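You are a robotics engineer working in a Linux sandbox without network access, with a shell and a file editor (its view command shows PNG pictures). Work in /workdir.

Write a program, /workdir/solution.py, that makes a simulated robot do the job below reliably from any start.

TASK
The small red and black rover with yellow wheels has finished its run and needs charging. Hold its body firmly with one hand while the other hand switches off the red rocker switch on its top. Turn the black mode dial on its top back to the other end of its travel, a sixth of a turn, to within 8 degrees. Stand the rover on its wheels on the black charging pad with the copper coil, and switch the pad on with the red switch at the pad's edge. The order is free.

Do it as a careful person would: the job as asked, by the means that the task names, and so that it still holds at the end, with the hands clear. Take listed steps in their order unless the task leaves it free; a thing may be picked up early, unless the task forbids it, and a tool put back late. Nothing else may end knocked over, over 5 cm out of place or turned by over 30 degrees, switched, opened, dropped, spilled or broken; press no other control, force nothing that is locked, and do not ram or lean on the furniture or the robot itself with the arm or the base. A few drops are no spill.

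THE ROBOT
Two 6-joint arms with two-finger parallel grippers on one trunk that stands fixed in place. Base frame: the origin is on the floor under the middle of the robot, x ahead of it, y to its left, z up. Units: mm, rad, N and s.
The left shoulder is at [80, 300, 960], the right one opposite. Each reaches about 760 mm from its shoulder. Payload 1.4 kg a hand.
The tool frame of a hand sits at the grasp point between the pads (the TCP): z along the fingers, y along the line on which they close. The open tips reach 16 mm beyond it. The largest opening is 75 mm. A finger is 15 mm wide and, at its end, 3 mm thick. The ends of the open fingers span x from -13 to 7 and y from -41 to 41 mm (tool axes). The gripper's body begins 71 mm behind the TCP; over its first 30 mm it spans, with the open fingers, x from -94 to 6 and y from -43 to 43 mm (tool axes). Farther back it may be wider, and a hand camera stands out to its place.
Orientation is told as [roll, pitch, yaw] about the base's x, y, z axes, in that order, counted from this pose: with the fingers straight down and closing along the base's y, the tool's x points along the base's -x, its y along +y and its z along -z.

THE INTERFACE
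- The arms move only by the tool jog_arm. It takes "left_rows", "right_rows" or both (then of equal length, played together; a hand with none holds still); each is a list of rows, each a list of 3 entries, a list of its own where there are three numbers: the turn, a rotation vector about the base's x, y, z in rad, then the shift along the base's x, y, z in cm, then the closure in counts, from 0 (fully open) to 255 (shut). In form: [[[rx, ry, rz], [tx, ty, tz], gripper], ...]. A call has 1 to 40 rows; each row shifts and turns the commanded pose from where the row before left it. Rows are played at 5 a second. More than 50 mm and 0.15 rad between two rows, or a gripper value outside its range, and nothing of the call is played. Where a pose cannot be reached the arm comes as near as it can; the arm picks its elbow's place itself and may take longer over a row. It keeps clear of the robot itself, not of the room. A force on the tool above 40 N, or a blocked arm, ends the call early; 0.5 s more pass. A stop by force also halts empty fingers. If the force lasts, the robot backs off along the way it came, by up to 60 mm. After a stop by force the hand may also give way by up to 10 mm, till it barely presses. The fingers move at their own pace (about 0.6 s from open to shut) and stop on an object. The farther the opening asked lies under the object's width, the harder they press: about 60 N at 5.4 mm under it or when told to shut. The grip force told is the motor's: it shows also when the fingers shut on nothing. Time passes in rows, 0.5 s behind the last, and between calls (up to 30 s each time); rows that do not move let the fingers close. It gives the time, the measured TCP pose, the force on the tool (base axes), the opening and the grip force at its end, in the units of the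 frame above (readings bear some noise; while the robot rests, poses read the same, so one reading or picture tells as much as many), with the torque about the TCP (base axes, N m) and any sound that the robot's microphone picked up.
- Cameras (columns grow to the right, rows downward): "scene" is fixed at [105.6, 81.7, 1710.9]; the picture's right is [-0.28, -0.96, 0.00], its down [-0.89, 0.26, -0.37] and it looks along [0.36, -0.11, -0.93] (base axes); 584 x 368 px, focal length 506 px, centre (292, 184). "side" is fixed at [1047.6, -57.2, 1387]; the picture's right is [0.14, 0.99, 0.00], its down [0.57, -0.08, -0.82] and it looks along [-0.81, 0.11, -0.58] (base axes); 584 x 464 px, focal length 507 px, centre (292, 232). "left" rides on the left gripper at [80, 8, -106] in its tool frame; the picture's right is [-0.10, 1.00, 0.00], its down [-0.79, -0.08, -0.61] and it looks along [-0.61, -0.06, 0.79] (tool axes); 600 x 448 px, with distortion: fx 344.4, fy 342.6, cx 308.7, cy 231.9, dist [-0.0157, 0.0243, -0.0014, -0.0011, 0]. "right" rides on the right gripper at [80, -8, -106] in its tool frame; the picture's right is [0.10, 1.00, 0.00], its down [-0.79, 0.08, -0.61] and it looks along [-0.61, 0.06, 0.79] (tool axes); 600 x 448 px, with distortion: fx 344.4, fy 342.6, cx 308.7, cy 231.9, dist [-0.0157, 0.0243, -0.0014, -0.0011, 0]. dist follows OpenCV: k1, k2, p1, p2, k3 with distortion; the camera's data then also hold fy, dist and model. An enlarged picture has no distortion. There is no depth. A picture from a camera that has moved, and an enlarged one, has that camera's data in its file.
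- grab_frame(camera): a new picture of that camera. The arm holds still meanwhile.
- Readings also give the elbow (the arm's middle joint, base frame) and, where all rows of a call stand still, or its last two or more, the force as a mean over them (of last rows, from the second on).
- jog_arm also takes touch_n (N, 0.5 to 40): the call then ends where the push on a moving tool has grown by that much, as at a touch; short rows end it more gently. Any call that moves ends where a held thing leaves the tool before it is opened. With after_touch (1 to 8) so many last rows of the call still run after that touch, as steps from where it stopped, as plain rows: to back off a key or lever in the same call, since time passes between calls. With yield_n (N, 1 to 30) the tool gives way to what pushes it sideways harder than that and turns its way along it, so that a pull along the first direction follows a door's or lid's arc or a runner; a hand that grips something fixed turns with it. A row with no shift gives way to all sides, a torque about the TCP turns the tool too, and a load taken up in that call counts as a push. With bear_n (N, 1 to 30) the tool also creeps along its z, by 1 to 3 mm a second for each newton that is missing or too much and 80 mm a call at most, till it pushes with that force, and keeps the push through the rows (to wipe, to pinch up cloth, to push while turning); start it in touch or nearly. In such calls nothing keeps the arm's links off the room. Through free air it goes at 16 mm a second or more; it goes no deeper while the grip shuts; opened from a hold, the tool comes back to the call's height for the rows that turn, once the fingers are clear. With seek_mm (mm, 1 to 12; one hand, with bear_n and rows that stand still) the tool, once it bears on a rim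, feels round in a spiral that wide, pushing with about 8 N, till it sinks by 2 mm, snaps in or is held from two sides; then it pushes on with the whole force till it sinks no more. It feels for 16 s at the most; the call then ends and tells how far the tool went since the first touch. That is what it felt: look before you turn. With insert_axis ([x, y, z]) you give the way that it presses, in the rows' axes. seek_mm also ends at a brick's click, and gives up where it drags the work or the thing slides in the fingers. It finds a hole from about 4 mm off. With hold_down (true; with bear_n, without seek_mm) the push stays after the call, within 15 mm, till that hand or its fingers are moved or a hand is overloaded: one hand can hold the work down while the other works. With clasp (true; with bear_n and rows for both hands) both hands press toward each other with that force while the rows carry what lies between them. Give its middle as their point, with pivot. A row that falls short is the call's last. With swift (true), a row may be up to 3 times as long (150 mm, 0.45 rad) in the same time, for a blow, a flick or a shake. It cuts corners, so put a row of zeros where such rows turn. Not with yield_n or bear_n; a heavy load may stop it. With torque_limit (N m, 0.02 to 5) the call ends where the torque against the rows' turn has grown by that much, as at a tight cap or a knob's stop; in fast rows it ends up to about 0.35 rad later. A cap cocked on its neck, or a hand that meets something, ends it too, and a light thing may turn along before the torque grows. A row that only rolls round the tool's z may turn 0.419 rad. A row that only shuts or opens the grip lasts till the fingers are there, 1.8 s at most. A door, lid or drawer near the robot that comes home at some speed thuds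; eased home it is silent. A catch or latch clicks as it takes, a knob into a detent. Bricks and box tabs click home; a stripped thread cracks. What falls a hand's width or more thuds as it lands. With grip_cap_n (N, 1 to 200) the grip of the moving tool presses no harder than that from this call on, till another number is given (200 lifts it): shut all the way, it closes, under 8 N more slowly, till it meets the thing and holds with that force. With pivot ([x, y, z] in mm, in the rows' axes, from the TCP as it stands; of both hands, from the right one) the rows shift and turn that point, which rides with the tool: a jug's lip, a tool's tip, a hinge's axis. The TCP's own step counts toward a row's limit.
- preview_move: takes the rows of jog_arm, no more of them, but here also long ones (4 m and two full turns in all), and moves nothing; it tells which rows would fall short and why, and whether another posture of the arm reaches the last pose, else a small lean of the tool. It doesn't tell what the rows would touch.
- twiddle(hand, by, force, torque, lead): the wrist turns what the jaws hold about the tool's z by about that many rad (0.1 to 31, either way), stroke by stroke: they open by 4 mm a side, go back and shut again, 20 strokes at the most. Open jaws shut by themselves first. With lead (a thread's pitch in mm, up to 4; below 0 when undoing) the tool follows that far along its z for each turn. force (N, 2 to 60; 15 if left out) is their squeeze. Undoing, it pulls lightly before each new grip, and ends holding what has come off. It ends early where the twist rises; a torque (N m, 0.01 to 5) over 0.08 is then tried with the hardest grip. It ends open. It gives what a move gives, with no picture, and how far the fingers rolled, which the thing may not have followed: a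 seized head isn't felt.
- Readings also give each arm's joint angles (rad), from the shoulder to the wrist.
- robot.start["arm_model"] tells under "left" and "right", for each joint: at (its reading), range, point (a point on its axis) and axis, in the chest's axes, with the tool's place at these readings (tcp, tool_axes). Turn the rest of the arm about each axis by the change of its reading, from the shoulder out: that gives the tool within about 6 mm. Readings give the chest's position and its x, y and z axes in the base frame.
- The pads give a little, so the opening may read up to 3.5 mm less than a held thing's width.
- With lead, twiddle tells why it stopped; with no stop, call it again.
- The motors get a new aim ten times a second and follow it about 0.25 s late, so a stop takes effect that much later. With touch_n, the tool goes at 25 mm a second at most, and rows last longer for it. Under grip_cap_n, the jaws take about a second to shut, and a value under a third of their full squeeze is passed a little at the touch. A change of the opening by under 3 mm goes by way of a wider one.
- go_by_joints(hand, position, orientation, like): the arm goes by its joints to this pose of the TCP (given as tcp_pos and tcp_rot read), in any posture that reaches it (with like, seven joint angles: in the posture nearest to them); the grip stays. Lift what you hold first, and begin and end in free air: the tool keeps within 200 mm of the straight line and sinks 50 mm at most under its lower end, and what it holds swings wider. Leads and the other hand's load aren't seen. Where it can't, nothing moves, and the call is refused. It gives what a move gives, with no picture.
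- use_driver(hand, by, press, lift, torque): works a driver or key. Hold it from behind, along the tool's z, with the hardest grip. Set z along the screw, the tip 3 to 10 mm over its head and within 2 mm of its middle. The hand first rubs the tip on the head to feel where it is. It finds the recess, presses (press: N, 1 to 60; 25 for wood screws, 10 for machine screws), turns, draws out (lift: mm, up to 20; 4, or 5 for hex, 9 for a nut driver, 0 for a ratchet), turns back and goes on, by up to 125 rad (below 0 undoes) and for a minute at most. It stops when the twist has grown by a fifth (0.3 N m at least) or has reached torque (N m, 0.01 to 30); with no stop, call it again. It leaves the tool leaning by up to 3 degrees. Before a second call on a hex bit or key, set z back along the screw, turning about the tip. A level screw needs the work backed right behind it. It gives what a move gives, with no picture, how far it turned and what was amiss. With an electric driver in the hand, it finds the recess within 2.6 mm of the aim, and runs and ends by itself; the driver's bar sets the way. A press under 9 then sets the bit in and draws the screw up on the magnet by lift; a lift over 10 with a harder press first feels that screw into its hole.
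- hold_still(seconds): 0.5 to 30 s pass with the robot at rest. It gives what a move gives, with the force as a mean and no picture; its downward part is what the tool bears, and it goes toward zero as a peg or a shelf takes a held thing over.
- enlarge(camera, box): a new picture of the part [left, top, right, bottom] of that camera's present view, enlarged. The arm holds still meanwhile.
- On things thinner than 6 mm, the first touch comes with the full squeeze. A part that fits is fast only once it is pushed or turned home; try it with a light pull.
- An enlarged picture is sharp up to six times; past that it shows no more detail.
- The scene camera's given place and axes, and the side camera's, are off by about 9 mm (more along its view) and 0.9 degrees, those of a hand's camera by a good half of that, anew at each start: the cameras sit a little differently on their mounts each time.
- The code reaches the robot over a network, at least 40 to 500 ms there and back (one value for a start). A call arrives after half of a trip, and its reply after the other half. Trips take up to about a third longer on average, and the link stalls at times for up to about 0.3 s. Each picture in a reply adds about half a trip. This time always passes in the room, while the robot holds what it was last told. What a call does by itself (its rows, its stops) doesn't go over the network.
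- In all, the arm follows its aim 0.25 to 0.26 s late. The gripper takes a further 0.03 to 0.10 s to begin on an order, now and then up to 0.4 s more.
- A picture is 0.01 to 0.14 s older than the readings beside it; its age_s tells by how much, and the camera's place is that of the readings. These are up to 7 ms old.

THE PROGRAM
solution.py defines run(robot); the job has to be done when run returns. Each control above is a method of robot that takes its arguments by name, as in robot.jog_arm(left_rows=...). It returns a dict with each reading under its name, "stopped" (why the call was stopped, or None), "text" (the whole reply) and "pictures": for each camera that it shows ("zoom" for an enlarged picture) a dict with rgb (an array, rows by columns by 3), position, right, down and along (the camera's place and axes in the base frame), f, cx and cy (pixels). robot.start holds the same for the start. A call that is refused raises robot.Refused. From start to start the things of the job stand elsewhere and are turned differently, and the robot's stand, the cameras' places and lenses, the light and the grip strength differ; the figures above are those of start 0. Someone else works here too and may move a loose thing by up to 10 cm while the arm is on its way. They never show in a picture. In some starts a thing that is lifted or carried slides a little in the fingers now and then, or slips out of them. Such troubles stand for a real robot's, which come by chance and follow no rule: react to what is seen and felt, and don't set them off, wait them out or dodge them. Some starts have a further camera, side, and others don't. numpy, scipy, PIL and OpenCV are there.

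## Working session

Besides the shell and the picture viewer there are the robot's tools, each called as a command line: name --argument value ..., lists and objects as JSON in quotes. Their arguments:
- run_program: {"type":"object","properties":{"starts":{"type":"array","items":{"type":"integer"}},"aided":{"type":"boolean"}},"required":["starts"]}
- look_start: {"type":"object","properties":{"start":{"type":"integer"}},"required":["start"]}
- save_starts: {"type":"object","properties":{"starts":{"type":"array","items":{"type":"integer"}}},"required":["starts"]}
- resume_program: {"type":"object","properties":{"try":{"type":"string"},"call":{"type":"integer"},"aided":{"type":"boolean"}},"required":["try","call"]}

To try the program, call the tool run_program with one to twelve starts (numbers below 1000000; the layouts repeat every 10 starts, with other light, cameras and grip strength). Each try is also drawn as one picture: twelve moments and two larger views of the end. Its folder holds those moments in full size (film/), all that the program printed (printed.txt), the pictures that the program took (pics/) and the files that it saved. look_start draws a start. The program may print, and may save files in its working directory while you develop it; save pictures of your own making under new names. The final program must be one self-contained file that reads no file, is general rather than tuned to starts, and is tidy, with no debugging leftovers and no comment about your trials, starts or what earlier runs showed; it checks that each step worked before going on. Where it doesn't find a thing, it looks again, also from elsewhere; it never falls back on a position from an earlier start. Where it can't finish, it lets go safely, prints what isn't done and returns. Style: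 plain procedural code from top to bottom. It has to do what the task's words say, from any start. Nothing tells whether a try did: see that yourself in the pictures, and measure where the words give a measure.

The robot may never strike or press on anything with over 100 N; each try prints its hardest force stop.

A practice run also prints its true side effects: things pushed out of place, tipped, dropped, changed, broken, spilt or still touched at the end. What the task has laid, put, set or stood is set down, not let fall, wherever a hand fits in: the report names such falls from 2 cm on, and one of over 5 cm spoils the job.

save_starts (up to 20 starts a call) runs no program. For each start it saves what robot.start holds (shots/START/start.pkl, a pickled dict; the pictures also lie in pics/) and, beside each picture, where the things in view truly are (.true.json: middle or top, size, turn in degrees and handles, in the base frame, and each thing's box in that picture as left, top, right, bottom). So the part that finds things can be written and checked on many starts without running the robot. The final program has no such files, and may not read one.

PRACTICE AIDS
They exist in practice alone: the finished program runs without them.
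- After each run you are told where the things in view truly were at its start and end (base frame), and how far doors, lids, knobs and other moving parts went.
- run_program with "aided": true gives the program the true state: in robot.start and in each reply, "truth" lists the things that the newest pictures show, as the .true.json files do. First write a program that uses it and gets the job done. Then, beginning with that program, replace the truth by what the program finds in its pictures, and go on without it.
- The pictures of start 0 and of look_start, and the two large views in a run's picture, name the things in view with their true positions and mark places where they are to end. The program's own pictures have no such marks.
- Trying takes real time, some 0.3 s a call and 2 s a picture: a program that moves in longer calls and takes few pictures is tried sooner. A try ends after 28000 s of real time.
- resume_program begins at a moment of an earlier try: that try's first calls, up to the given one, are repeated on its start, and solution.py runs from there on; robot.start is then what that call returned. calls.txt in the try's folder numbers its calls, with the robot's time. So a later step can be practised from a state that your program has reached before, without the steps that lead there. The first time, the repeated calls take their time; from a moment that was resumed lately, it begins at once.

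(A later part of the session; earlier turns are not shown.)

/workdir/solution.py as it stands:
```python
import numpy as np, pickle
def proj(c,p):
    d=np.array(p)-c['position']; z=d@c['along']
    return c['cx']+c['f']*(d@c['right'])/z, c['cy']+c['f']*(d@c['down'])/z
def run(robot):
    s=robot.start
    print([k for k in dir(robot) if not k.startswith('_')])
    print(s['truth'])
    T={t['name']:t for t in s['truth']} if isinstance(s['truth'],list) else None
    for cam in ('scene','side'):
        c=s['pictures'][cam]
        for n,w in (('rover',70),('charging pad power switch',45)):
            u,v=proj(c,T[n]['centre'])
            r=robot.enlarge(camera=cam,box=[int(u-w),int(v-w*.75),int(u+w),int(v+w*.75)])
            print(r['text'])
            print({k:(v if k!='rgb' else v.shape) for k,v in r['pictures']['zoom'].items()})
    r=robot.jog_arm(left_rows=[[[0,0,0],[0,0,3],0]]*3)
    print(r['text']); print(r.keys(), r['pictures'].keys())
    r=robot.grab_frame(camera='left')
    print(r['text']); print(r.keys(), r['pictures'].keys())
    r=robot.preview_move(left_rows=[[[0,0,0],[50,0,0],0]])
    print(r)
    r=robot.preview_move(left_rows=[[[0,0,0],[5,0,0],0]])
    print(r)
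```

run_program --starts '[0]' --aided true

```text
start 0: the program ran to its end; ended at 3 s after 8 calls; force stops 0; side effects: none; picture: runs/002_start0/film.png
truly, at the start (base frame, mm): rover middle [476.0, 116.0, 807.0], turned 30.0 degrees; rover power switch middle [465.0, 70.0, 836.0], turned to 12.0 degrees (shut -12.0, open 12.0); rover mode dial middle [453.0, 155.0, 844.0], turned to 60.0 degrees (shut 0.0, open 60.0); charging pad plate top [530.0, -100.0, 783.0], turned 0.0 degrees; charging pad power switch middle [380.0, -81.0, 812.0], turned to -12.0 degrees (shut -12.0, open 12.0); marker cone middle [392.0, 450.0, 824.0], turned 51.0 degrees; rover left wheel middle [550.0, 124.0, 812.0], turned to 0.0 degrees (shut 0.0, open 360.0); rover go button middle [520.0, 90.0, 838.0], slid to -0.0 (shut 0.0, open 3.0); rover right wheel middle [432.0, 56.0, 812.0], turned to 0.0 degrees (shut 0.0, open 360.0)
truly, at the end (base frame, mm): rover middle [476.0, 116.0, 807.0], turned 30.0 degrees; rover power switch middle [465.0, 70.0, 836.0], turned to 12.0 degrees (shut -12.0, open 12.0); rover mode dial middle [453.0, 155.0, 844.0], turned to 60.0 degrees (shut 0.0, open 60.0); charging pad plate top [530.0, -100.0, 783.0], turned 0.0 degrees; charging pad power switch middle [380.0, -81.0, 812.0], turned to -12.0 degrees (shut -12.0, open 12.0); marker cone middle [392.0, 450.0, 824.0], turned 51.0 degrees; rover go button middle [520.0, 90.0, 838.0], slid to -0.0 (shut 0.0, open 3.0); rover left wheel middle [550.0, 124.0, 812.0], turned to 0.0 degrees (shut 0.0, open 360.0); rover right wheel middle [432.0, 56.0, 812.0], turned to 0.0 degrees (shut 0.0, open 360.0)
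truly, parts that move: rover power switch turns from -12 (shut) to 12 (open) degrees: 12 at the start, 12 to 12 on the way, 12 at the end; rover mode dial turns from 0 (shut) to 60 (open) degrees: 60 at the start, 60 to 60 on the way, 60 at the end; charging pad power switch turns from -12 (shut) to 12 (open) degrees: -12 at the start, -12 to -12 on the way, -12 at the end; rover left wheel turns from 0 (shut) to 360 (open) degrees: 0 at the start, 0 to 0 on the way, 0 at the end; rover go button slides from 0 (shut) to 3 (open) mm: -0 at the start, -0 to -0 on the way, -0 at the end; rover right wheel turns from 0 (shut) to 360 (open) degrees: 0 at the start, 0 to 0 on the way, 0 at the end
-1.0, 0.0, 0.0], 'pivot': [380.0, -80.0, 810.0], 'now': -12.0, 'shut_open': [-12.0, 12.0]}, {'name': 'marker cone', 'centre': [392.0, 450.0, 824.0], 'size': [60.0, 60.0, 89.0], 'yaw': 51.0, 'tilt': 0, 'foot_top_z': [780.0, 869.0]}, {'name': 'rover go button', 'centre': [520.0, 90.0, 838.0], 'handles': [[520.0, 90.0, 842.0]], 'moves': 'slides', 'axis': [0.0, 0.0, -1.0], 'now': -0.0, 'shut_open': [0.0, 3.0]}, {'name': 'rover left wheel', 'centre': [550.0, 124.0, 812.0], 'moves': 'turns', 'axis': [0.86, 0.5, 0.0], 'pivot': [548.0, 123.0, 812.0], 'now': 0.0, 'shut_open': [0.0, 360.0]}, {'name': 'rover right wheel', 'centre': [432.0, 56.0, 812.0], 'moves': 'turns', 'axis': [0.86, 0.5, 0.0], 'pivot': [434.0, 57.0, 812.0], 'now': 0.0, 'shut_open': [0.0, 360.0]}], 'pictures': {}}
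{'stopped': None, 'text': 'every row is in reach', 'every row is in reach': '', 'truth': [{'name': 'rover', 'centre': [476.0, 116.0, 807.0], 'size': [110.0, 181.0, 54.0], 'yaw': 30.0, 'tilt': 0, 'foot_top_z': [780.0, 834.0]}, {'name': 'rover power switch', 'centre': [465.0, 70.0, 836.0], 'handles': [[469.0, 62.0, 844.0], [459.0, 79.0, 840.0]], 'moves': 'turns', 'axis': [-0.86, -0.5, 0.0], 'pivot': [465.0, 69.0, 834.0], 'now': 12.0, 'shut_open': [-12.0, 12.0]}, {'name': 'rover mode dial', 'centre': [453.0, 155.0, 844.0], 'handles': [[453.0, 155.0, 846.0]], 'moves': 'turns', 'axis': [0.0, 0.0, -1.0], 'pivot': [453.0, 155.0, 834.0], 'now': 60.0, 'shut_open': [0.0, 60.0]}, {'name': 'charging pad plate', 'top': [530.0, -100.0, 783.0], 'size': [220.0, 220.0], 'yaw': 0.0}, {'name': 'charging pad power switch', 'centre': [380.0, -81.0, 812.0], 'handles': [[380.0, -91.0, 816.0], [380.0, -72.0, 820.0]], 'moves': 'turns', 'axis': [-1.0, 0.0, 0.0], 'pivot': [380.0, -80.0, 810.0], 'now': -12.0, 'shut_open': [-12.0, 12.0]}, {'name': 'marker cone', 'centre': [392.0, 450.0, 824.0], 'size': [60.0, 60.0, 89.0], 'yaw': 51.0, 'tilt': 0, 'foot_top_z': [780.0, 869.0]}, {'name': 'rover go button', 'centre': [520.0, 90.0, 838.0], 'handles': [[520.0, 90.0, 842.0]], 'moves': 'slides', 'axis': [0.0, 0.0, -1.0], 'now': -0.0, 'shut_open': [0.0, 3.0]}, {'name': 'rover left wheel', 'centre': [550.0, 124.0, 812.0], 'moves': 'turns', 'axis': [0.86, 0.5, 0.0], 'pivot': [548.0, 123.0, 812.0], 'now': 0.0, 'shut_open': [0.0, 360.0]}, {'name': 'rover right wheel', 'centre': [432.0, 56.0, 812.0], 'moves': 'turns', 'axis': [0.86, 0.5, 0.0], 'pivot': [434.0, 57.0, 812.0], 'now': 0.0, 'shut_open': [0.0, 360.0]}], 'pictures': {}}
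```

```bash
cd /workdir; ls -R runs/002_start0; cut -c1-600 runs/002_start0/printed.txt; cat runs/002_start0/calls.txt
```

```text
runs/002_start0:
calls.txt
film
film.png
pics
printed.txt
solution.py

runs/002_start0/film:
00_0s.png
01_0s.png
02_0s.png
03_0s.png
04_0s.png
05_0s.png
06_3s.png
07_3s.png
08_3s.png
09_3s.png
10_3s.png
11_3s.png

runs/002_start0/pics:
000_left.json
000_left.png
000_right.json
000_right.png
000_scene.json
000_scene.png
000_side.json
000_side.png
001_zoom.json
001_zoom.png
002_zoom.json
002_zoom.png
003_zoom.json
003_zoom.png
004_zoom.json
004_zoom.png
006_left.json
006_left.png
['Refused', 'start']
[{'name': 'rover', 'centre': [476.0, 116.0, 807.0], 'size': [110.0, 181.0, 54.0], 'yaw': 30.0, 'tilt': 0, 'foot_top_z': [780.0, 834.0]}, {'name': 'rover power switch', 'centre': [465.0, 70.0, 836.0], 'handles': [[469.0, 62.0, 844.0], [459.0, 79.0, 840.0]], 'moves': 'turns', 'axis': [-0.86, -0.5, 0.0], 'pivot': [465.0, 69.0, 834.0], 'now': 12.0, 'shut_open': [-12.0, 12.0]}, {'name': 'rover mode dial', 'centre': [453.0, 155.0, 844.0], 'handles': [[453.0, 155.0, 846.0]], 'moves': 'turns', 'axis': [0.0, 0.0, -1.0], 'pivot': [453.0, 155.0, 834.0], 'now': 60.0, 'shut_open': [0.0, 60.0]}, {'name': 'c
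3.51 times; it has an f, cx and cy of its own
{'position': array([ 105.6,   81.7, 1710.9]), 'right': array([-0.2838, -0.9589,  0.    ]), 'down': array([-0.8906,  0.2636, -0.3706]), 'along': array([ 0.3554, -0.1052, -0.9288]), 'f': 1771.8, 'cx': 547.8, 'cy': 161.2, 'age_s': 0.076, 'rgb': (368, 584, 3)}
5.41 times; it has an f, cx and cy of its own
{'position': array([ 105.6,   81.7, 1710.9]), 'right': array([-0.2838, -0.9589,  0.    ]), 'down': array([-0.8906,  0.2636, -0.3706]), 'along': array([ 0.3554, -0.1052, -0.9288]), 'f': 2735.8, 'cx': 70.1, 'cy': 54.1, 'age_s': 0.079, 'rgb': (368, 584, 3)}
4.17 times; it has an f, cx and cy of its own
{'position': array([1047.6,  -57.2, 1387. ]), 'right': array([0.1383, 0.9904, 0.    ]), 'down': array([ 0.5711, -0.0797, -0.817 ]), 'along': array([-0.8092,  0.113 , -0.5766]), 'f': 2115.0, 'cx': 54.2, 'cy': -112.1, 'age_s': 0.082, 'rgb': (464, 584, 3)}
6.49 times; it has an f, cx and cy of its own
{'position': array([1047.6,  -57.2, 1387. ]), 'right': array([0.1383, 0.9904, 0.    ]), 'down': array([ 0.5711, -0.0797, -0.817 ]), 'along': array([-0.8092,  0.113 , -0.5766]), 'f': 3290.0, 'cx': 733.2, 'cy': -105.4, 'age_s': 0.089, 'rgb': (464, 584, 3)}
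clock: 2.3
left_tcp_pos: [397.6, 304.2, 969.4]
left_tcp_rot: [0.005, 0.007, 0.002]
left_force: [0.3, -0.3, -1.4]
left_moment: [0.01, -0.04, 0.02]
left_grip_width: 74.9
left_gripper_force: 0.1
left_joint angles: [-0.009, 0.436, 0.0, 1.335, 1.379, 1.576, -0.007]
left_elbow: [192.4, 299.7, 1198.1]
right_tcp_pos: [397.0, -301.2, 884.5]
right_tcp_rot: [0.007, 0.0, 0.0]
right_force: [0.0, -0.3, 0.3]
right_moment: [0.02, -0.02, 0.01]
right_grip_width: 75.1
right_gripper_force: 0.1
right_joint angles: [-0.005, 0.468, 0.0, 1.628, 1.045, 1.564, -0.005]
right_elbow: [198.2, -300.8, 1194.3]
left joints allow a turn about the tool's z of: [2.094, -2.094]
chest position: [-0.1, -0.1, 960.1]
chest axes: [[1.0, 0.0, 0.0], [0.0, 1.0, 0.0], [0.0, 0.0, 1.0]]
dict_keys(['stopped', 'text', 'clock', 'left_tcp_pos', 'left_tcp_rot', 'left_force', 'left_moment', 'left_grip_width', 'left_gripper_force', 'left_joint angles', 'left_elbow', 'right_tcp_pos', 'right_tcp_rot', 'right_force', 'right_moment', 'right_grip_width', 'right_gripper_force', 'right_joint angles', 'right_elbow', "left joints allow a turn about the tool's z of", 'chest position', 'chest axes', 'truth', 'pictures']) dict_keys([])
taken
dict_keys(['stopped', 'text', 'taken', 'truth', 'pictures']) dict_keys(['left'])
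{'stopped': None, 'text': 'left hand would fall short: row 1 (row 1: joint 4 at its end (1 is at the shoulder); short by 445.0 mm and 0.0 rad; no clear posture reaches the last pose from here)', 'left hand would fall short': 'row 1 (row 1: joint 4 at its end (1 is at the shoulder); short by 445.0 mm and 0.0 rad; no clear posture reaches the last pose from here)', 'truth': [{'name': 'rover', 'centre': [476.0, 116.0, 807.0], 'size': [110.0, 181.0, 54.0], 'yaw': 30.0, 'tilt': 0, 'foot_top_z': [780.0, 834.0]}, {'name': 'rover power switch', 'centre': [465.0, 70.0, 836.0], 'handles': [[469.0, 62.0,
{'stopped': None, 'text': 'every row is in reach', 'every row is in reach': '', 'truth': [{'name': 'rover', 'centre': [476.0, 116.0, 807.0], 'size': [110.0, 181.0, 54.0], 'yaw': 30.0, 'tilt': 0, 'foot_top_z': [780.0, 834.0]}, {'name': 'rover power switch', 'centre': [465.0, 70.0, 836.0], 'handles': [[469.0, 62.0, 844.0], [459.0, 79.0, 840.0]], 'moves': 'turns', 'axis': [-0.86, -0.5, 0.0], 'pivot': [465.0, 69.0, 834.0], 'now': 12.0, 'shut_open': [-12.0, 12.0]}, {'name': 'rover mode dial', 'centre': [453.0, 155.0, 844.0], 'handles': [[453.0, 155.0, 846.0]], 'moves': 'turns', 'axis': [0.0, 0.0, -
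1 0.1 s enlarge
2 0.4 s enlarge
3 0.6 s enlarge
4 0.9 s enlarge
5 2.3 s jog_arm
6 2.5 s grab_frame
7 2.8 s preview_move
8 3.0 s preview_move
```

View /workdir/runs/002_start0/film.png

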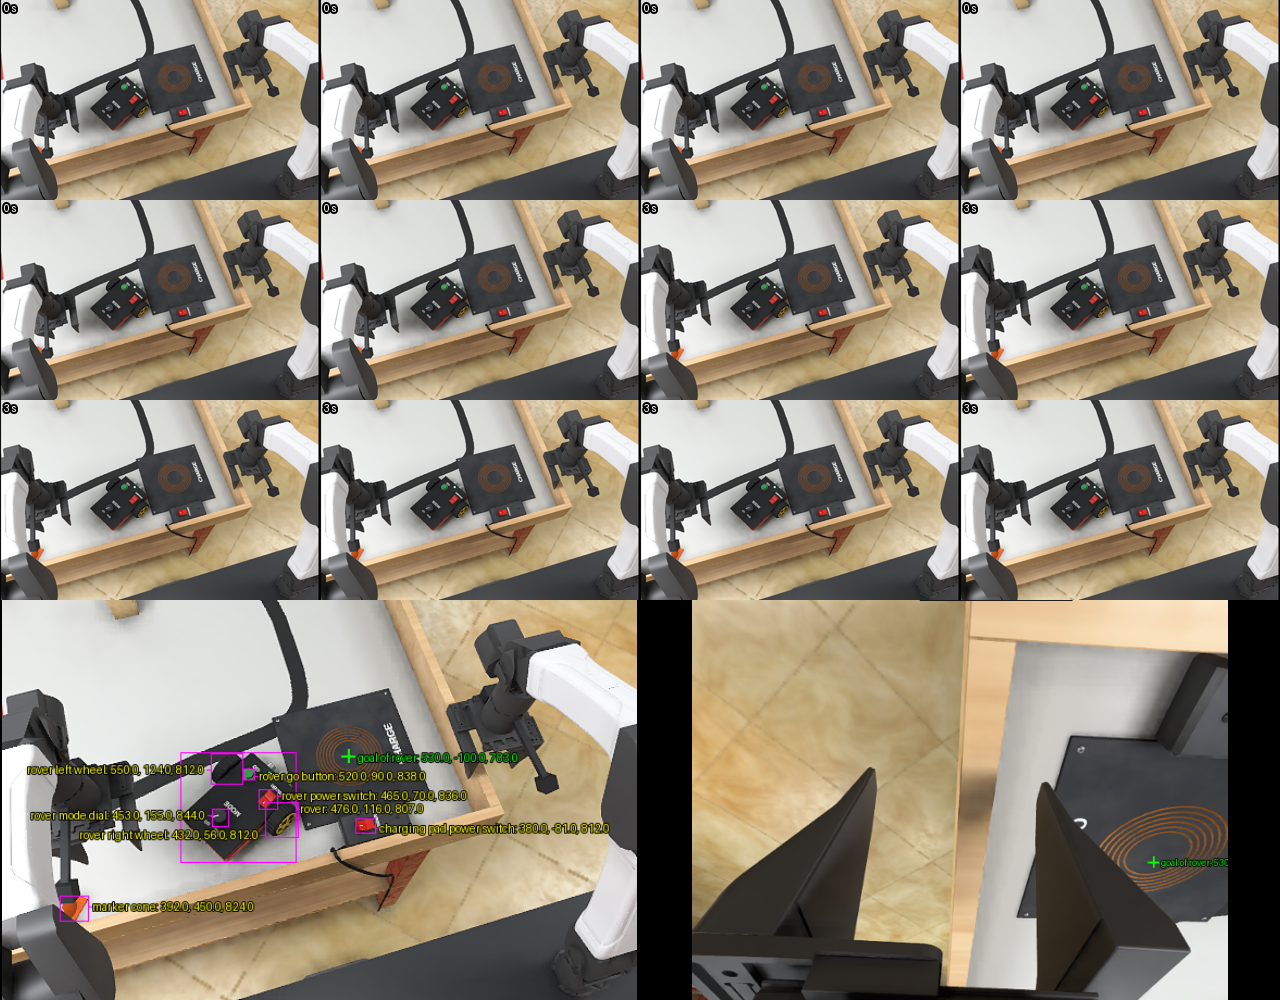

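```bash
cd /workdir; cat > dev/mont.py <<'E'
import sys,cv2,numpy as np
out=sys.argv[1]; cols=int(sys.argv[2]); fs=sys.argv[3:]
ims=[cv2.imread(f) for f in fs]
H=max(i.shape[0] for i in ims); W=max(i.shape[1] for i in ims)
rows=(len(ims)+cols-1)//cols
M=np.zeros((H*rows,W*cols,3),np.uint8)
for k,(i,f) in enumerate(zip(ims,fs)):
    y,x=k//cols*H,k%cols*W
    M[y:y+i.shape[0],x:x+i.shape[1]]=i
    cv2.putText(M,'/'.join(f.split('/')[-3::2])[-34:],(x+3,y+16),0,.55,(0,255,255),2)
cv2.imwrite(out,M)
E
python3 dev/mont.py dev/m.png 2 runs/002_start0/pics/00[1-4]_zoom.png
```

```text
(no output)
```

View /workdir/dev/m.png

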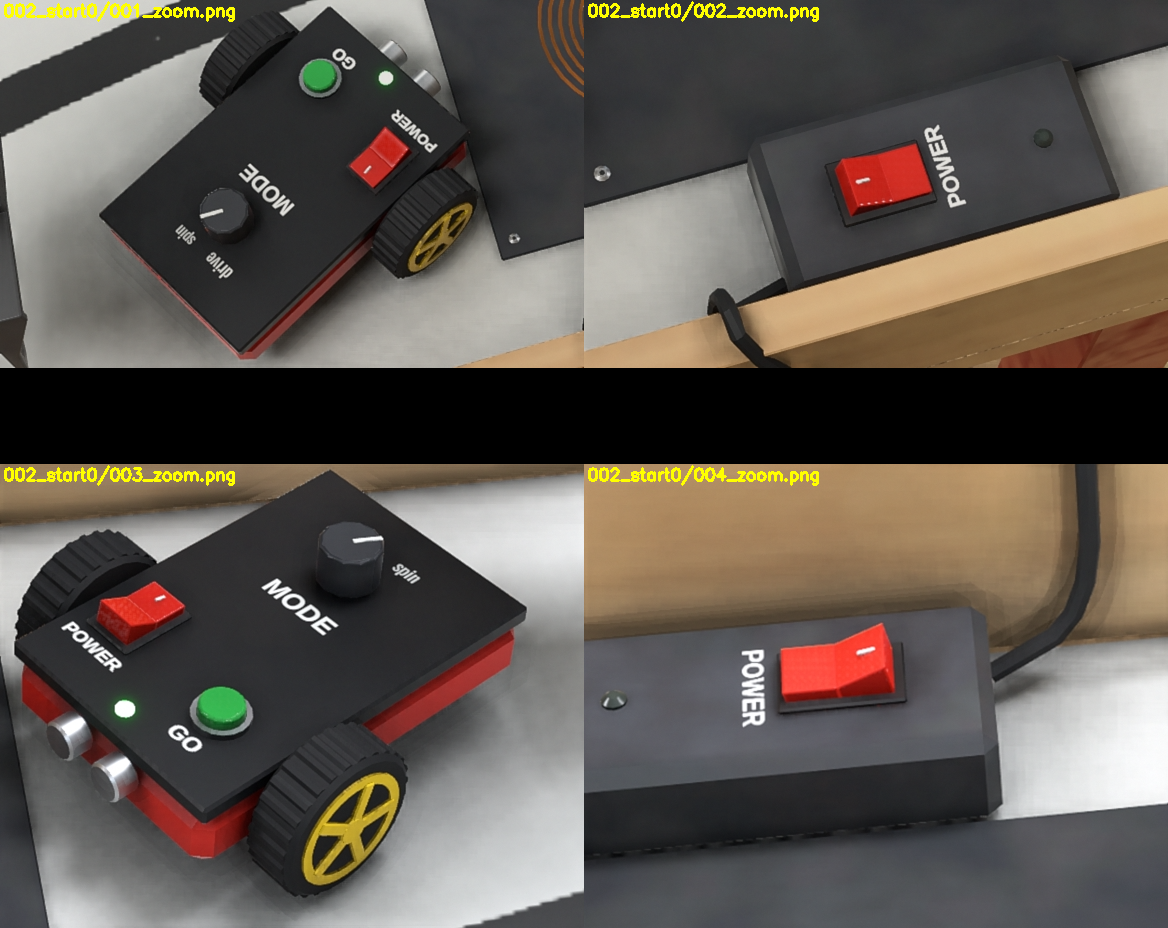

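```bash
cd /workdir; cat > dev/base.py <<'E'
import numpy as np, pickle, time
from scipy.spatial.transform import Rotation as Rot
R0=np.diag([-1.,1,-1])
def proj(c,p):
    d=np.array(p)-c['position']; z=d@c['along']
    return c['cx']+c['f']*(d@c['right'])/z, c['cy']+c['f']*(d@c['down'])/z
def pose(r,h):
    return np.array(r[h+'_tcp_pos']), Rot.from_euler('xyz',r[h+'_tcp_rot']).as_matrix()@R0
def rows_to(p0,Ra,p1,Rb,g,step=30,astep=.1):
    rv=Rot.from_matrix(Rb@Ra.T).as_rotvec(); d=np.array(p1)-p0
    n=int(max(1,np.ceil(np.linalg.norm(d)/step),np.ceil(np.linalg.norm(rv)/astep)))
    return [[list(rv/n),list(d/n/10),g]]*n
def rz(a): return Rot.from_euler('z',a,degrees=True).as_matrix()
def ry(a): return Rot.from_euler('y',a,degrees=True).as_matrix()
def rx(a): return Rot.from_euler('x',a,degrees=True).as_matrix()
def short(r,h):
    return f"t={r['clock']} {h} p={r[h+'_tcp_pos']} r={r[h+'_tcp_rot']} F={r[h+'_force']} M={r[h+'_moment']} w={r[h+'_grip_width']} gf={r[h+'_gripper_force']} q={r[h+'_joint angles']} stop={r['stopped']}"
def zoom(robot,cam,p,w):
    c=robot.grab_frame(camera=cam)['pictures'][cam] if cam in('left','right') else robot.start['pictures'][cam]
    u,v=proj(c,p); H,W=c['rgb'].shape[:2]
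    return robot.enlarge(camera=cam,box=[int(max(0,u-w)),int(max(0,v-w*.75)),int(min(W,u+w)),int(min(H,v+w*.75))])
E
cat dev/base.py > solution.py; cat >> solution.py <<'E'
def run(robot):
    r=robot.start
    T={t['name']:t for t in r['truth']}
    def go(h,p,R,g=0):
        nonlocal r
        rows=rows_to(*pose(r,h),p,R,g)
        print(robot.preview_move(**{h+'_rows':rows})['text'])
        r=robot.jog_arm(**{h+'_rows':rows}); print('aim',p, short(r,h))
    zoom(robot,'side',[420,300,960],110)
    zoom(robot,'side',[420,-300,960],110)
    go('left',[400,300,980],R0)
    for i in range(3):
        r=robot.jog_arm(left_rows=[[[0,0,0],[0,0,0],0]]); print(short(r,'left'))
    for i in range(3):
        r=robot.jog_arm(left_rows=[[[0,0,0],[0,0,.2],0]]); print(short(r,'left'))
    for i in range(3):
        r=robot.jog_arm(left_rows=[[[0,0,0],[0,0,-.2],0]]); print(short(r,'left'))
    go('left',[400,300,980],rz(90)@R0)
    zoom(robot,'side',[420,300,1060],120)
    go('left',[400,300,980],rz(90)@R0,255)
    zoom(robot,'side',[420,300,1060],120)
    robot.grab_frame(camera='left')
    go('left',[400,300,980],R0,255)
    zoom(robot,'side',[420,300,1060],120)
    # look at the rover from behind
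    c=np.array(T['rover']['centre'])
    Rb=rz(-90)@ry(-45)@R0
    go('left',[c[0],c[1]+220,930],Rb,0)
    robot.grab_frame(camera='left')
    robot.grab_frame(camera='side')
    go('left',[c[0],c[1]+180,850],Rb,0)
    zoom(robot,'left',c,150)
    robot.grab_frame(camera='side')
    go('left',[c[0],c[1]+220,930],Rb,0)
E
```

```text
(no output)
```

run_program --starts '[6]' --aided true

```text
start 6: the program ran to its end; ended at 25 s after 34 calls; force stops 0; side effects: none; picture: runs/003_start6/film.png
truly, at the start (base frame, mm): rover middle [686.0, 111.0, 807.0], turned -6.0 degrees; rover power switch middle [649.0, 80.0, 836.0], turned to 12.0 degrees (shut -12.0, open 12.0); rover mode dial middle [691.0, 156.0, 844.0], turned to 60.0 degrees (shut 0.0, open 60.0); charging pad plate top [530.0, -150.0, 783.0], turned 0.0 degrees; charging pad power switch middle [380.0, -131.0, 812.0], turned to -12.0 degrees (shut -12.0, open 12.0); marker cone middle [645.0, 400.0, 824.0], turned 51.0 degrees; rover right wheel middle [615.0, 89.0, 812.0], turned to 0.0 degrees (shut 0.0, open 360.0); rover go button middle [706.0, 63.0, 838.0], slid to -0.0 (shut 0.0, open 3.0); rover left wheel middle [750.0, 74.0, 812.0], turned to 0.0 degrees (shut 0.0, open 360.0)
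truly, at the end (base frame, mm): rover middle [686.0, 111.0, 807.0], turned -6.0 degrees; rover power switch middle [649.0, 80.0, 836.0], turned to 12.0 degrees (shut -12.0, open 12.0); rover mode dial middle [691.0, 156.0, 844.0], turned to 60.0 degrees (shut 0.0, open 60.0); charging pad plate top [530.0, -150.0, 783.0], turned 0.0 degrees; charging pad power switch middle [380.0, -131.0, 812.0], turned to -12.0 degrees (shut -12.0, open 12.0); marker cone middle [645.0, 400.0, 824.0], turned 51.0 degrees; rover right wheel middle [615.0, 89.0, 812.0], turned to 0.0 degrees (shut 0.0, open 360.0); rover go button middle [706.0, 63.0, 838.0], slid to -0.0 (shut 0.0, open 3.0); rover left wheel middle [750.0, 74.0, 812.0], turned to 0.0 degrees (shut 0.0, open 360.0)
truly, parts that move: rover power switch turns from -12 (shut) to 12 (open) degrees: 12 at the start, 12 to 12 on the way, 12 at the end; rover mode dial turns from 0 (shut) to 60 (open) degrees: 60 at the start, 60 to 60 on the way, 60 at the end; charging pad power switch turns from -12 (shut) to 12 (open) degrees: -12 at the start, -12 to -12 on the way, -12 at the end; rover right wheel turns from 0 (shut) to 360 (open) degrees: 0 at the start, 0 to 0 on the way, 0 at the end; rover go button slides from 0 (shut) to 3 (open) mm: -0 at the start, -0 to -0 on the way, -0 at the end; rover left wheel turns from 0 (shut) to 360 (open) degrees: 0 at the start, 0 to 0 on the way, 0 at the end
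.443, 0.0, 1.272, 1.431, 1.576, -0.003] stop=None
t=7.7 left p=[399.6, 301.5, 982.9] r=[0.005, 0.002, -0.002] F=[0.4, -0.6, 1.0] M=[-0.02, 0.01, -0.01] w=74.9 gf=0.1 q=[-0.002, 0.442, 0.0, 1.271, 1.429, 1.576, -0.003] stop=None
t=8.5 left p=[400.1, 301.5, 982.8] r=[0.004, 0.0, -0.002] F=[1.4, 0.2, 2.2] M=[0.02, 0.01, 0.0] w=74.9 gf=0.0 q=[-0.002, 0.442, 0.0, 1.271, 1.428, 1.574, -0.003] stop=None
t=9.3 left p=[400.0, 301.6, 980.3] r=[0.004, 0.002, 0.0] F=[3.0, -0.4, 1.6] M=[0.03, 0.08, -0.03] w=74.9 gf=0.0 q=[-0.002, 0.442, 0.0, 1.283, 1.417, 1.574, -0.003] stop=None
every row is in reach
aim [400, 300, 980] t=13.3 left p=[400.1, 297.4, 977.5] r=[-0.002, -0.002, 1.566] F=[5.5, 0.3, 1.7] M=[0.01, 0.07, -0.09] w=74.9 gf=0.1 q=[-0.12, 0.269, 0.0, 1.529, 1.342, 1.573, 1.445] stop=None
every row is in reach
aim [400, 300, 980] t=14.9 left p=[398.6, 300.1, 979.8] r=[0.003, 0.002, 1.573] F=[-0.4, -0.6, -1.7] M=[0.04, 0.03, -0.01] w=0.0 gf=41.4 q=[-0.131, 0.269, 0.0, 1.52, 1.356, 1.569, 1.443] stop=None
every row is in reach
aim [400, 300, 980] t=19.2 left p=[400.4, 302.1, 982.9] r=[-0.007, -0.003, 0.016] F=[-5.4, 0.9, -2.9] M=[0.07, -0.05, 0.05] w=0.0 gf=41.3 q=[-0.01, 0.44, 0.0, 1.274, 1.424, 1.564, 0.005] stop=None
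left hand would fall short: row 9, 10, 11, 12, 13, 14, 15, 16, 17, 18 (row 9: joint 4 at its end (1 is at the shoulder); short by 8.0 mm and 0.035 rad; no clear posture reaches the last pose from here)
aim [np.float64(686.0), np.float64(331.0), 930] t=22.0 left p=[538.0, 313.8, 958.3] r=[-0.163, -0.373, -0.689] F=[-7.3, -2.8, -3.4] M=[0.09, -0.03, 0.03] w=74.7 gf=0.0 q=[-0.096, 0.948, 0.0, 0.515, 1.529, 1.194, -0.789] stop=None
left hand would fall short: row 1, 2, 3, 4, 5, 6, 7, 8, 9 (row 1: joint 4 at its end (1 is at the shoulder); short by 11.0 mm and 0.052 rad; no clear posture reaches the last pose from here)
aim [np.float64(686.0), np.float64(291.0), 850] t=23.3 left p=[546.6, 313.3, 951.1] r=[-0.155, -0.405, -0.742] F=[1.9, -0.7, 2.4] M=[0.09, 0.06, 0.05] w=74.7 gf=0.1 q=[-0.099, 0.984, 0.0, 0.476, 1.524, 1.166, -0.841] stop=None
left hand would fall short: row 1, 2, 3, 4, 5, 6, 7, 8, 9 (row 1: joint 4 at its end (1 is at the shoulder); short by 14.0 mm and 0.07 rad; no clear posture reaches the last pose from here)
aim [np.float64(686.0), np.float64(331.0), 930] t=24.8 left p=[546.3, 312.3, 947.4] r=[-0.167, -0.412, -0.749] F=[-8.2, -1.9, -2.9] M=[0.08, -0.03, 0.06] w=74.7 gf=0.1 q=[-0.101, 0.984, 0.0, 0.492, 1.515, 1.152, -0.853] stop=None
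```

```bash
cd /workdir; head -12 runs/003_start6/printed.txt; ls runs/003_start6/pics/*.png;  python3 dev/mont.py dev/m.png 3 $(ls runs/003_start6/pics/*.png | grep -v /000_)
```

```text
every row is in reach
aim [400, 300, 980] t=1.9 left p=[399.3, 301.9, 976.7] r=[0.005, 0.007, 0.0] F=[-3.5, 0.5, -2.9] M=[0.04, -0.04, -0.03] w=74.9 gf=0.0 q=[-0.003, 0.443, 0.0, 1.297, 1.408, 1.576, -0.003] stop=None
t=2.7 left p=[399.4, 301.8, 976.8] r=[0.005, 0.005, 0.0] F=[-2.9, 1.1, -2.2] M=[0.04, 0.01, 0.02] w=74.9 gf=0.1 q=[-0.003, 0.442, 0.0, 1.295, 1.408, 1.576, -0.003] stop=None
t=3.5 left p=[399.5, 301.8, 976.8] r=[0.005, 0.005, 0.0] F=[-1.5, -0.3, -2.5] M=[0.0, -0.07, -0.02] w=74.9 gf=0.2 q=[-0.003, 0.442, 0.0, 1.295, 1.408, 1.576, -0.003] stop=None
t=4.3 left p=[399.5, 301.8, 976.9] r=[0.005, 0.005, 0.0] F=[-2.9, 0.4, -1.2] M=[0.07, 0.0, 0.0] w=74.9 gf=0.1 q=[-0.003, 0.442, 0.0, 1.295, 1.408, 1.576, -0.003] stop=None
t=5.2 left p=[398.6, 301.8, 977.8] r=[0.005, 0.009, 0.0] F=[-4.9, 0.0, -3.5] M=[0.02, -0.03, 0.03] w=74.9 gf=0.0 q=[-0.002, 0.442, 0.0, 1.293, 1.414, 1.576, -0.003] stop=None
t=6.0 left p=[398.7, 301.6, 980.7] r=[0.005, 0.007, -0.001] F=[-2.7, 0.9, -2.0] M=[0.03, 0.0, -0.01] w=74.9 gf=0.1 q=[-0.002, 0.442, 0.0, 1.281, 1.424, 1.576, -0.003] stop=None
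t=6.8 left p=[398.8, 301.5, 983.0] r=[0.003, 0.005, -0.002] F=[-7.4, 0.7, -4.6] M=[0.03, -0.02, -0.06] w=74.9 gf=0.1 q=[-0.002, 0.443, 0.0, 1.272, 1.431, 1.576, -0.003] stop=None
t=7.7 left p=[399.6, 301.5, 982.9] r=[0.005, 0.002, -0.002] F=[0.4, -0.6, 1.0] M=[-0.02, 0.01, -0.01] w=74.9 gf=0.1 q=[-0.002, 0.442, 0.0, 1.271, 1.429, 1.576, -0.003] stop=None
t=8.5 left p=[400.1, 301.5, 982.8] r=[0.004, 0.0, -0.002] F=[1.4, 0.2, 2.2] M=[0.02, 0.01, 0.0] w=74.9 gf=0.0 q=[-0.002, 0.442, 0.0, 1.271, 1.428, 1.574, -0.003] stop=None
t=9.3 left p=[400.0, 301.6, 980.3] r=[0.004, 0.002, 0.0] F=[3.0, -0.4, 1.6] M=[0.03, 0.08, -0.03] w=74.9 gf=0.0 q=[-0.002, 0.442, 0.0, 1.283, 1.417, 1.574, -0.003] stop=None
every row is in reach
runs/003_start6/pics/000_left.png
runs/003_start6/pics/000_right.png
runs/003_start6/pics/000_scene.png
runs/003_start6/pics/000_side.png
runs/003_start6/pics/001_zoom.png
runs/003_start6/pics/002_zoom.png
runs/003_start6/pics/018_zoom.png
runs/003_start6/pics/021_zoom.png
runs/003_start6/pics/022_left.png
runs/003_start6/pics/026_zoom.png
runs/003_start6/pics/029_left.png
runs/003_start6/pics/030_side.png
runs/003_start6/pics/033_left.png
runs/003_start6/pics/034_zoom.png
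runs/003_start6/pics/035_side.png
```

View /workdir/dev/m.png

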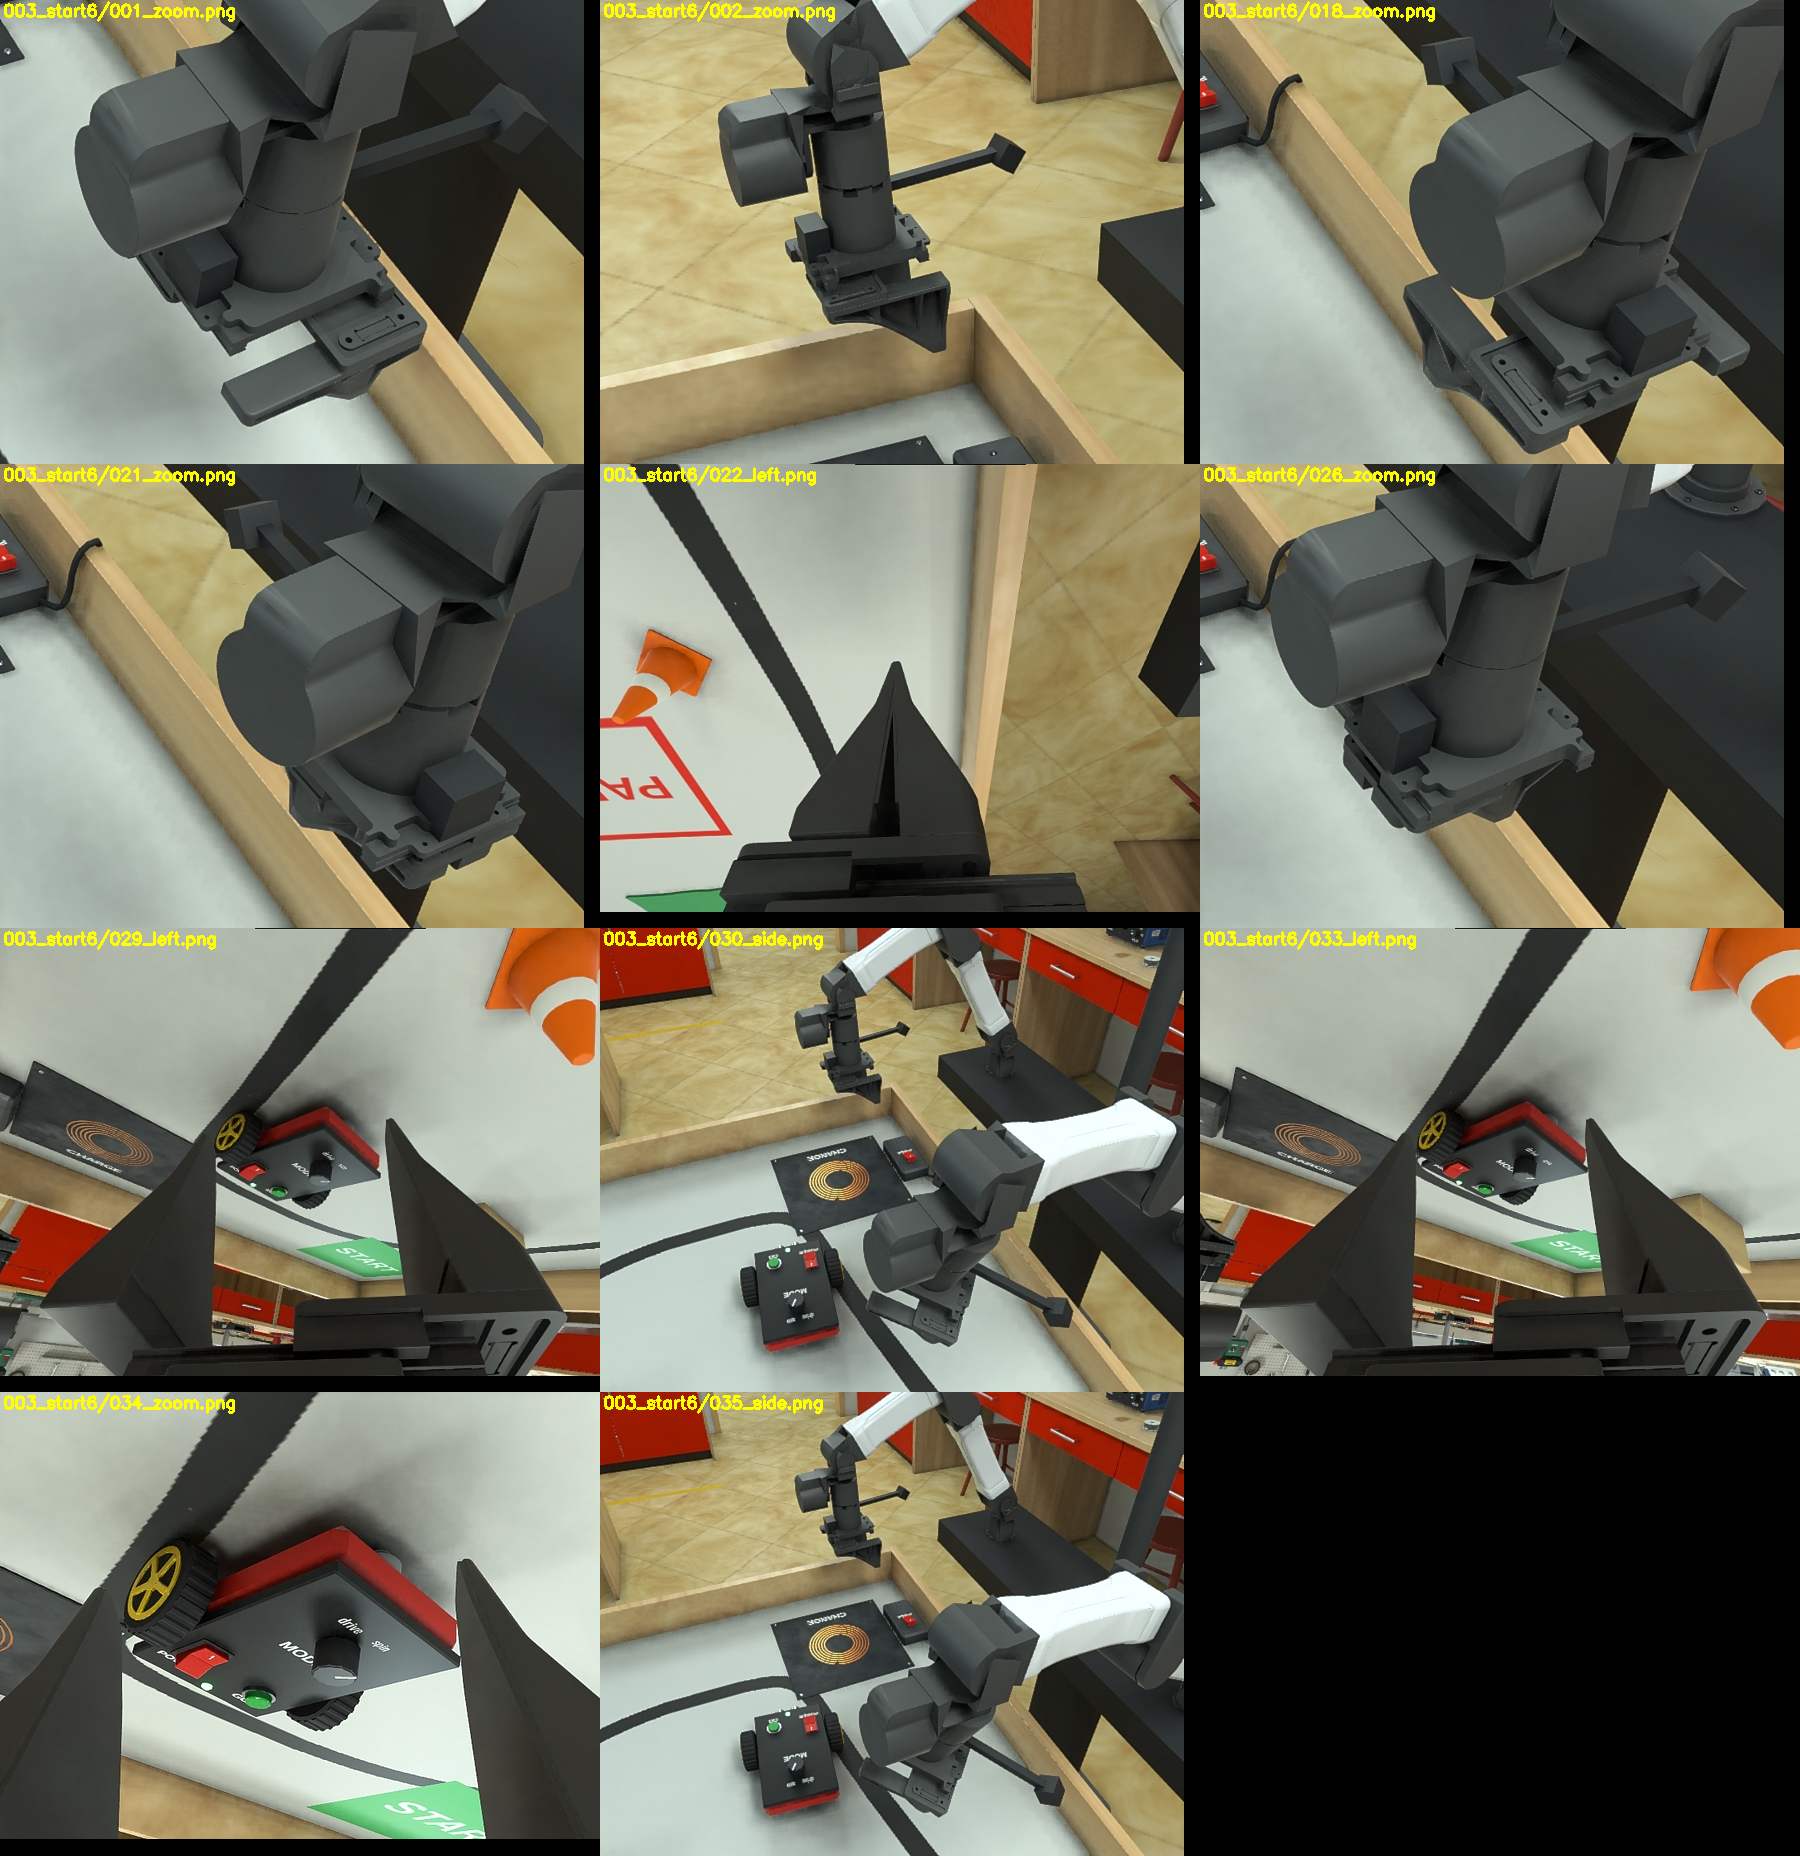

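```bash
cd /workdir; cat >> dev/base.py <<'E'
def rodr(a,t):
    K=np.array([[0,-a[2],a[1]],[a[2],0,-a[0]],[-a[1],a[0],0]])
    return np.eye(3)+np.sin(t)*K+(1-np.cos(t))*K@K
J=[0,1,3,4,5,6]
def arm(start,h):
    m=start['arm_model'][h]
    ax=np.array(m['axis'])[J]; ax/=np.linalg.norm(ax,axis=1)[:,None]
    return dict(at=np.array(m['at'])[J],rng=np.array(m['range'])[J],pt=np.array(m['point'])[J]+start['chest position'],ax=ax,
        tcp=np.array(m['tcp'])+start['chest position'],R=Rot.from_matrix(np.array(m['tool_axes']).T).as_matrix())
def fk(A,q):
    R=np.eye(3);t=np.zeros(3);P=[];X=[]
    for i in range(6):
        P.append(R@A['pt'][i]+t);X.append(R@A['ax'][i])
        Ri=rodr(A['ax'][i],q[i]-A['at'][i])
        t=R@(A['pt'][i]-Ri@A['pt'][i])+t;R=R@Ri
    return R@A['tcp']+t,R@A['R'],np.array(P),np.array(X)
def ik(A,p,R,q0=None,it=60):
    q=(A['at'] if q0 is None else q0).copy()
    for k in range(it):
        pp,RR,P,X=fk(A,q)
        e=np.r_[(p-pp)/200,Rot.from_matrix(R@RR.T).as_rotvec()]
        if np.linalg.norm(e)<1e-4:break
        Jm=np.vstack([np.cross(X,pp-P).T/200,X.T])
        dq=np.linalg.solve(Jm.T@Jm+1e-3*np.eye(6),Jm.T@e)
        dq*=min(1,.4/np.abs(dq).max())
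        q=np.clip(q+dq,A['rng'][:,0],A['rng'][:,1])
    return q,np.linalg.norm(e)
def margin(A,q): return np.minimum(q-A['rng'][:,0],A['rng'][:,1]-q)
E
cat > dev/t1.py <<'E'
from base import *
s=pickle.load(open('../shots/6/start.pkl','rb'))
print(np.array(s['arm_model']['left']['tool_axes']))
A=arm(s,'left')
p,R,P,X=fk(A,np.array([-0.096, 0.948, 0.515, 1.529, 1.194, -0.789])); print(p,Rot.from_matrix(R@R0.T).as_euler('xyz'))
for p,R in [([560,170,815],rz(-15)@ry(-50)@R0),([560,170,900],rz(-15)@ry(-50)@R0),([600,260,815],rz(-50)@ry(-50)@R0),([640,260,815],rz(-70)@ry(-50)@R0)]:
    q,e=ik(A,np.array(p),R);print(q.round(2),e,fk(A,q)[2].round())
E
cd dev; python3 t1.py
```

```text
[[-1.0e+00  1.0e-04 -1.6e-03]
 [ 0.0e+00  1.0e+00  6.8e-03]
 [ 1.6e-03  6.8e-03 -1.0e+00]]
[537.47283675 313.55628192 957.79470639] [-0.16243191 -0.37162391 -0.69086452]
[ 0.25  0.63  1.93 -0.28  1.56 -0.01] 2.5207075168902032e-05 [[  60.  300.  919.]
 [  79.  295.  960.]
 [ 229.  256. 1174.]
 [ 409.  210. 1003.]
 [ 489.  189.  986.]
 [ 490.  189.  933.]]
[ 0.25  0.45  1.82  0.01  1.56 -0.01] 4.3864302988690363e-07 [[  60.  300.  919.]
 [  79.  295.  960.]
 [ 189.  266. 1198.]
 [ 409.  210. 1088.]
 [ 489.  189. 1071.]
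 [ 490.  189. 1018.]]
[-0.08  0.83  1.49  0.22  0.9  -0.73] 4.787900051911903e-06 [[  60.  300.  919.]
 [  80.  301.  960.]
 [ 274.  316. 1138.]
 [ 494.  333. 1016.]
 [ 569.  338.  978.]
 [ 554.  315.  933.]]
[-0.1   1.32  0.49  1.04  0.73 -1.19] 1.7936439511739847e-05 [[  60.  300.  919.]
 [  80.  302.  960.]
 [ 334.  327. 1026.]
 [ 585.  351. 1027.]
 [ 644.  357.  967.]
 [ 615.  328.  933.]]
```

```bash
cd /workdir; cat dev/base.py > solution.py; cat >> solution.py <<'E'
def run(robot):
    r=robot.start
    T={t['name']:t for t in r['truth']}
    cmd={h:pose(r,h) for h in ('left','right')}
    def go(h,p,R,g=0):
        nonlocal r
        rows=rows_to(*cmd[h],p,R,g); cmd[h]=(np.array(p,float),R)
        print(robot.preview_move(**{h+'_rows':rows})['text'])
        r=robot.jog_arm(**{h+'_rows':rows}); print('aim',p, short(r,h))
    c=np.array(T['rover']['centre'])
    go('left',[400,300,950],R0)
    go('left',[560,170,930],rz(-15)@ry(-55)@R0)
    go('left',[570,150,818],rz(-15)@ry(-55)@R0)
    zoom(robot,'left',c+[-55,30,0],110)
    zoom(robot,'left',c+[-55,70,0],50)
    go('left',[560,170,930],rz(-15)@ry(-55)@R0)
    go('left',[640,260,930],rz(-60)@ry(-55)@R0)
    go('left',[640,260,818],rz(-60)@ry(-55)@R0)
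    zoom(robot,'left',c+[0,80,0],110)
    zoom(robot,'left',c+[0,80,-10],50)
    robot.grab_frame(camera='side')
    go('left',[640,260,930],rz(-60)@ry(-55)@R0)
    go('left',[660,125,930],rz(-15)@ry(-35)@R0)
    zoom(robot,'left',c+[0,0,27],130)
    go('right',[400,-300,950],R0)
    go('right',[610,-40,930],rz(45)@ry(-55)@R0)
    go('right',[610,-40,820],rz(45)@ry(-55)@R0)
    zoom(robot,'right',c+[0,-80,0],110)
    go('right',[610,-40,930],rz(45)@ry(-55)@R0)
E
```

```text
(no output)
```

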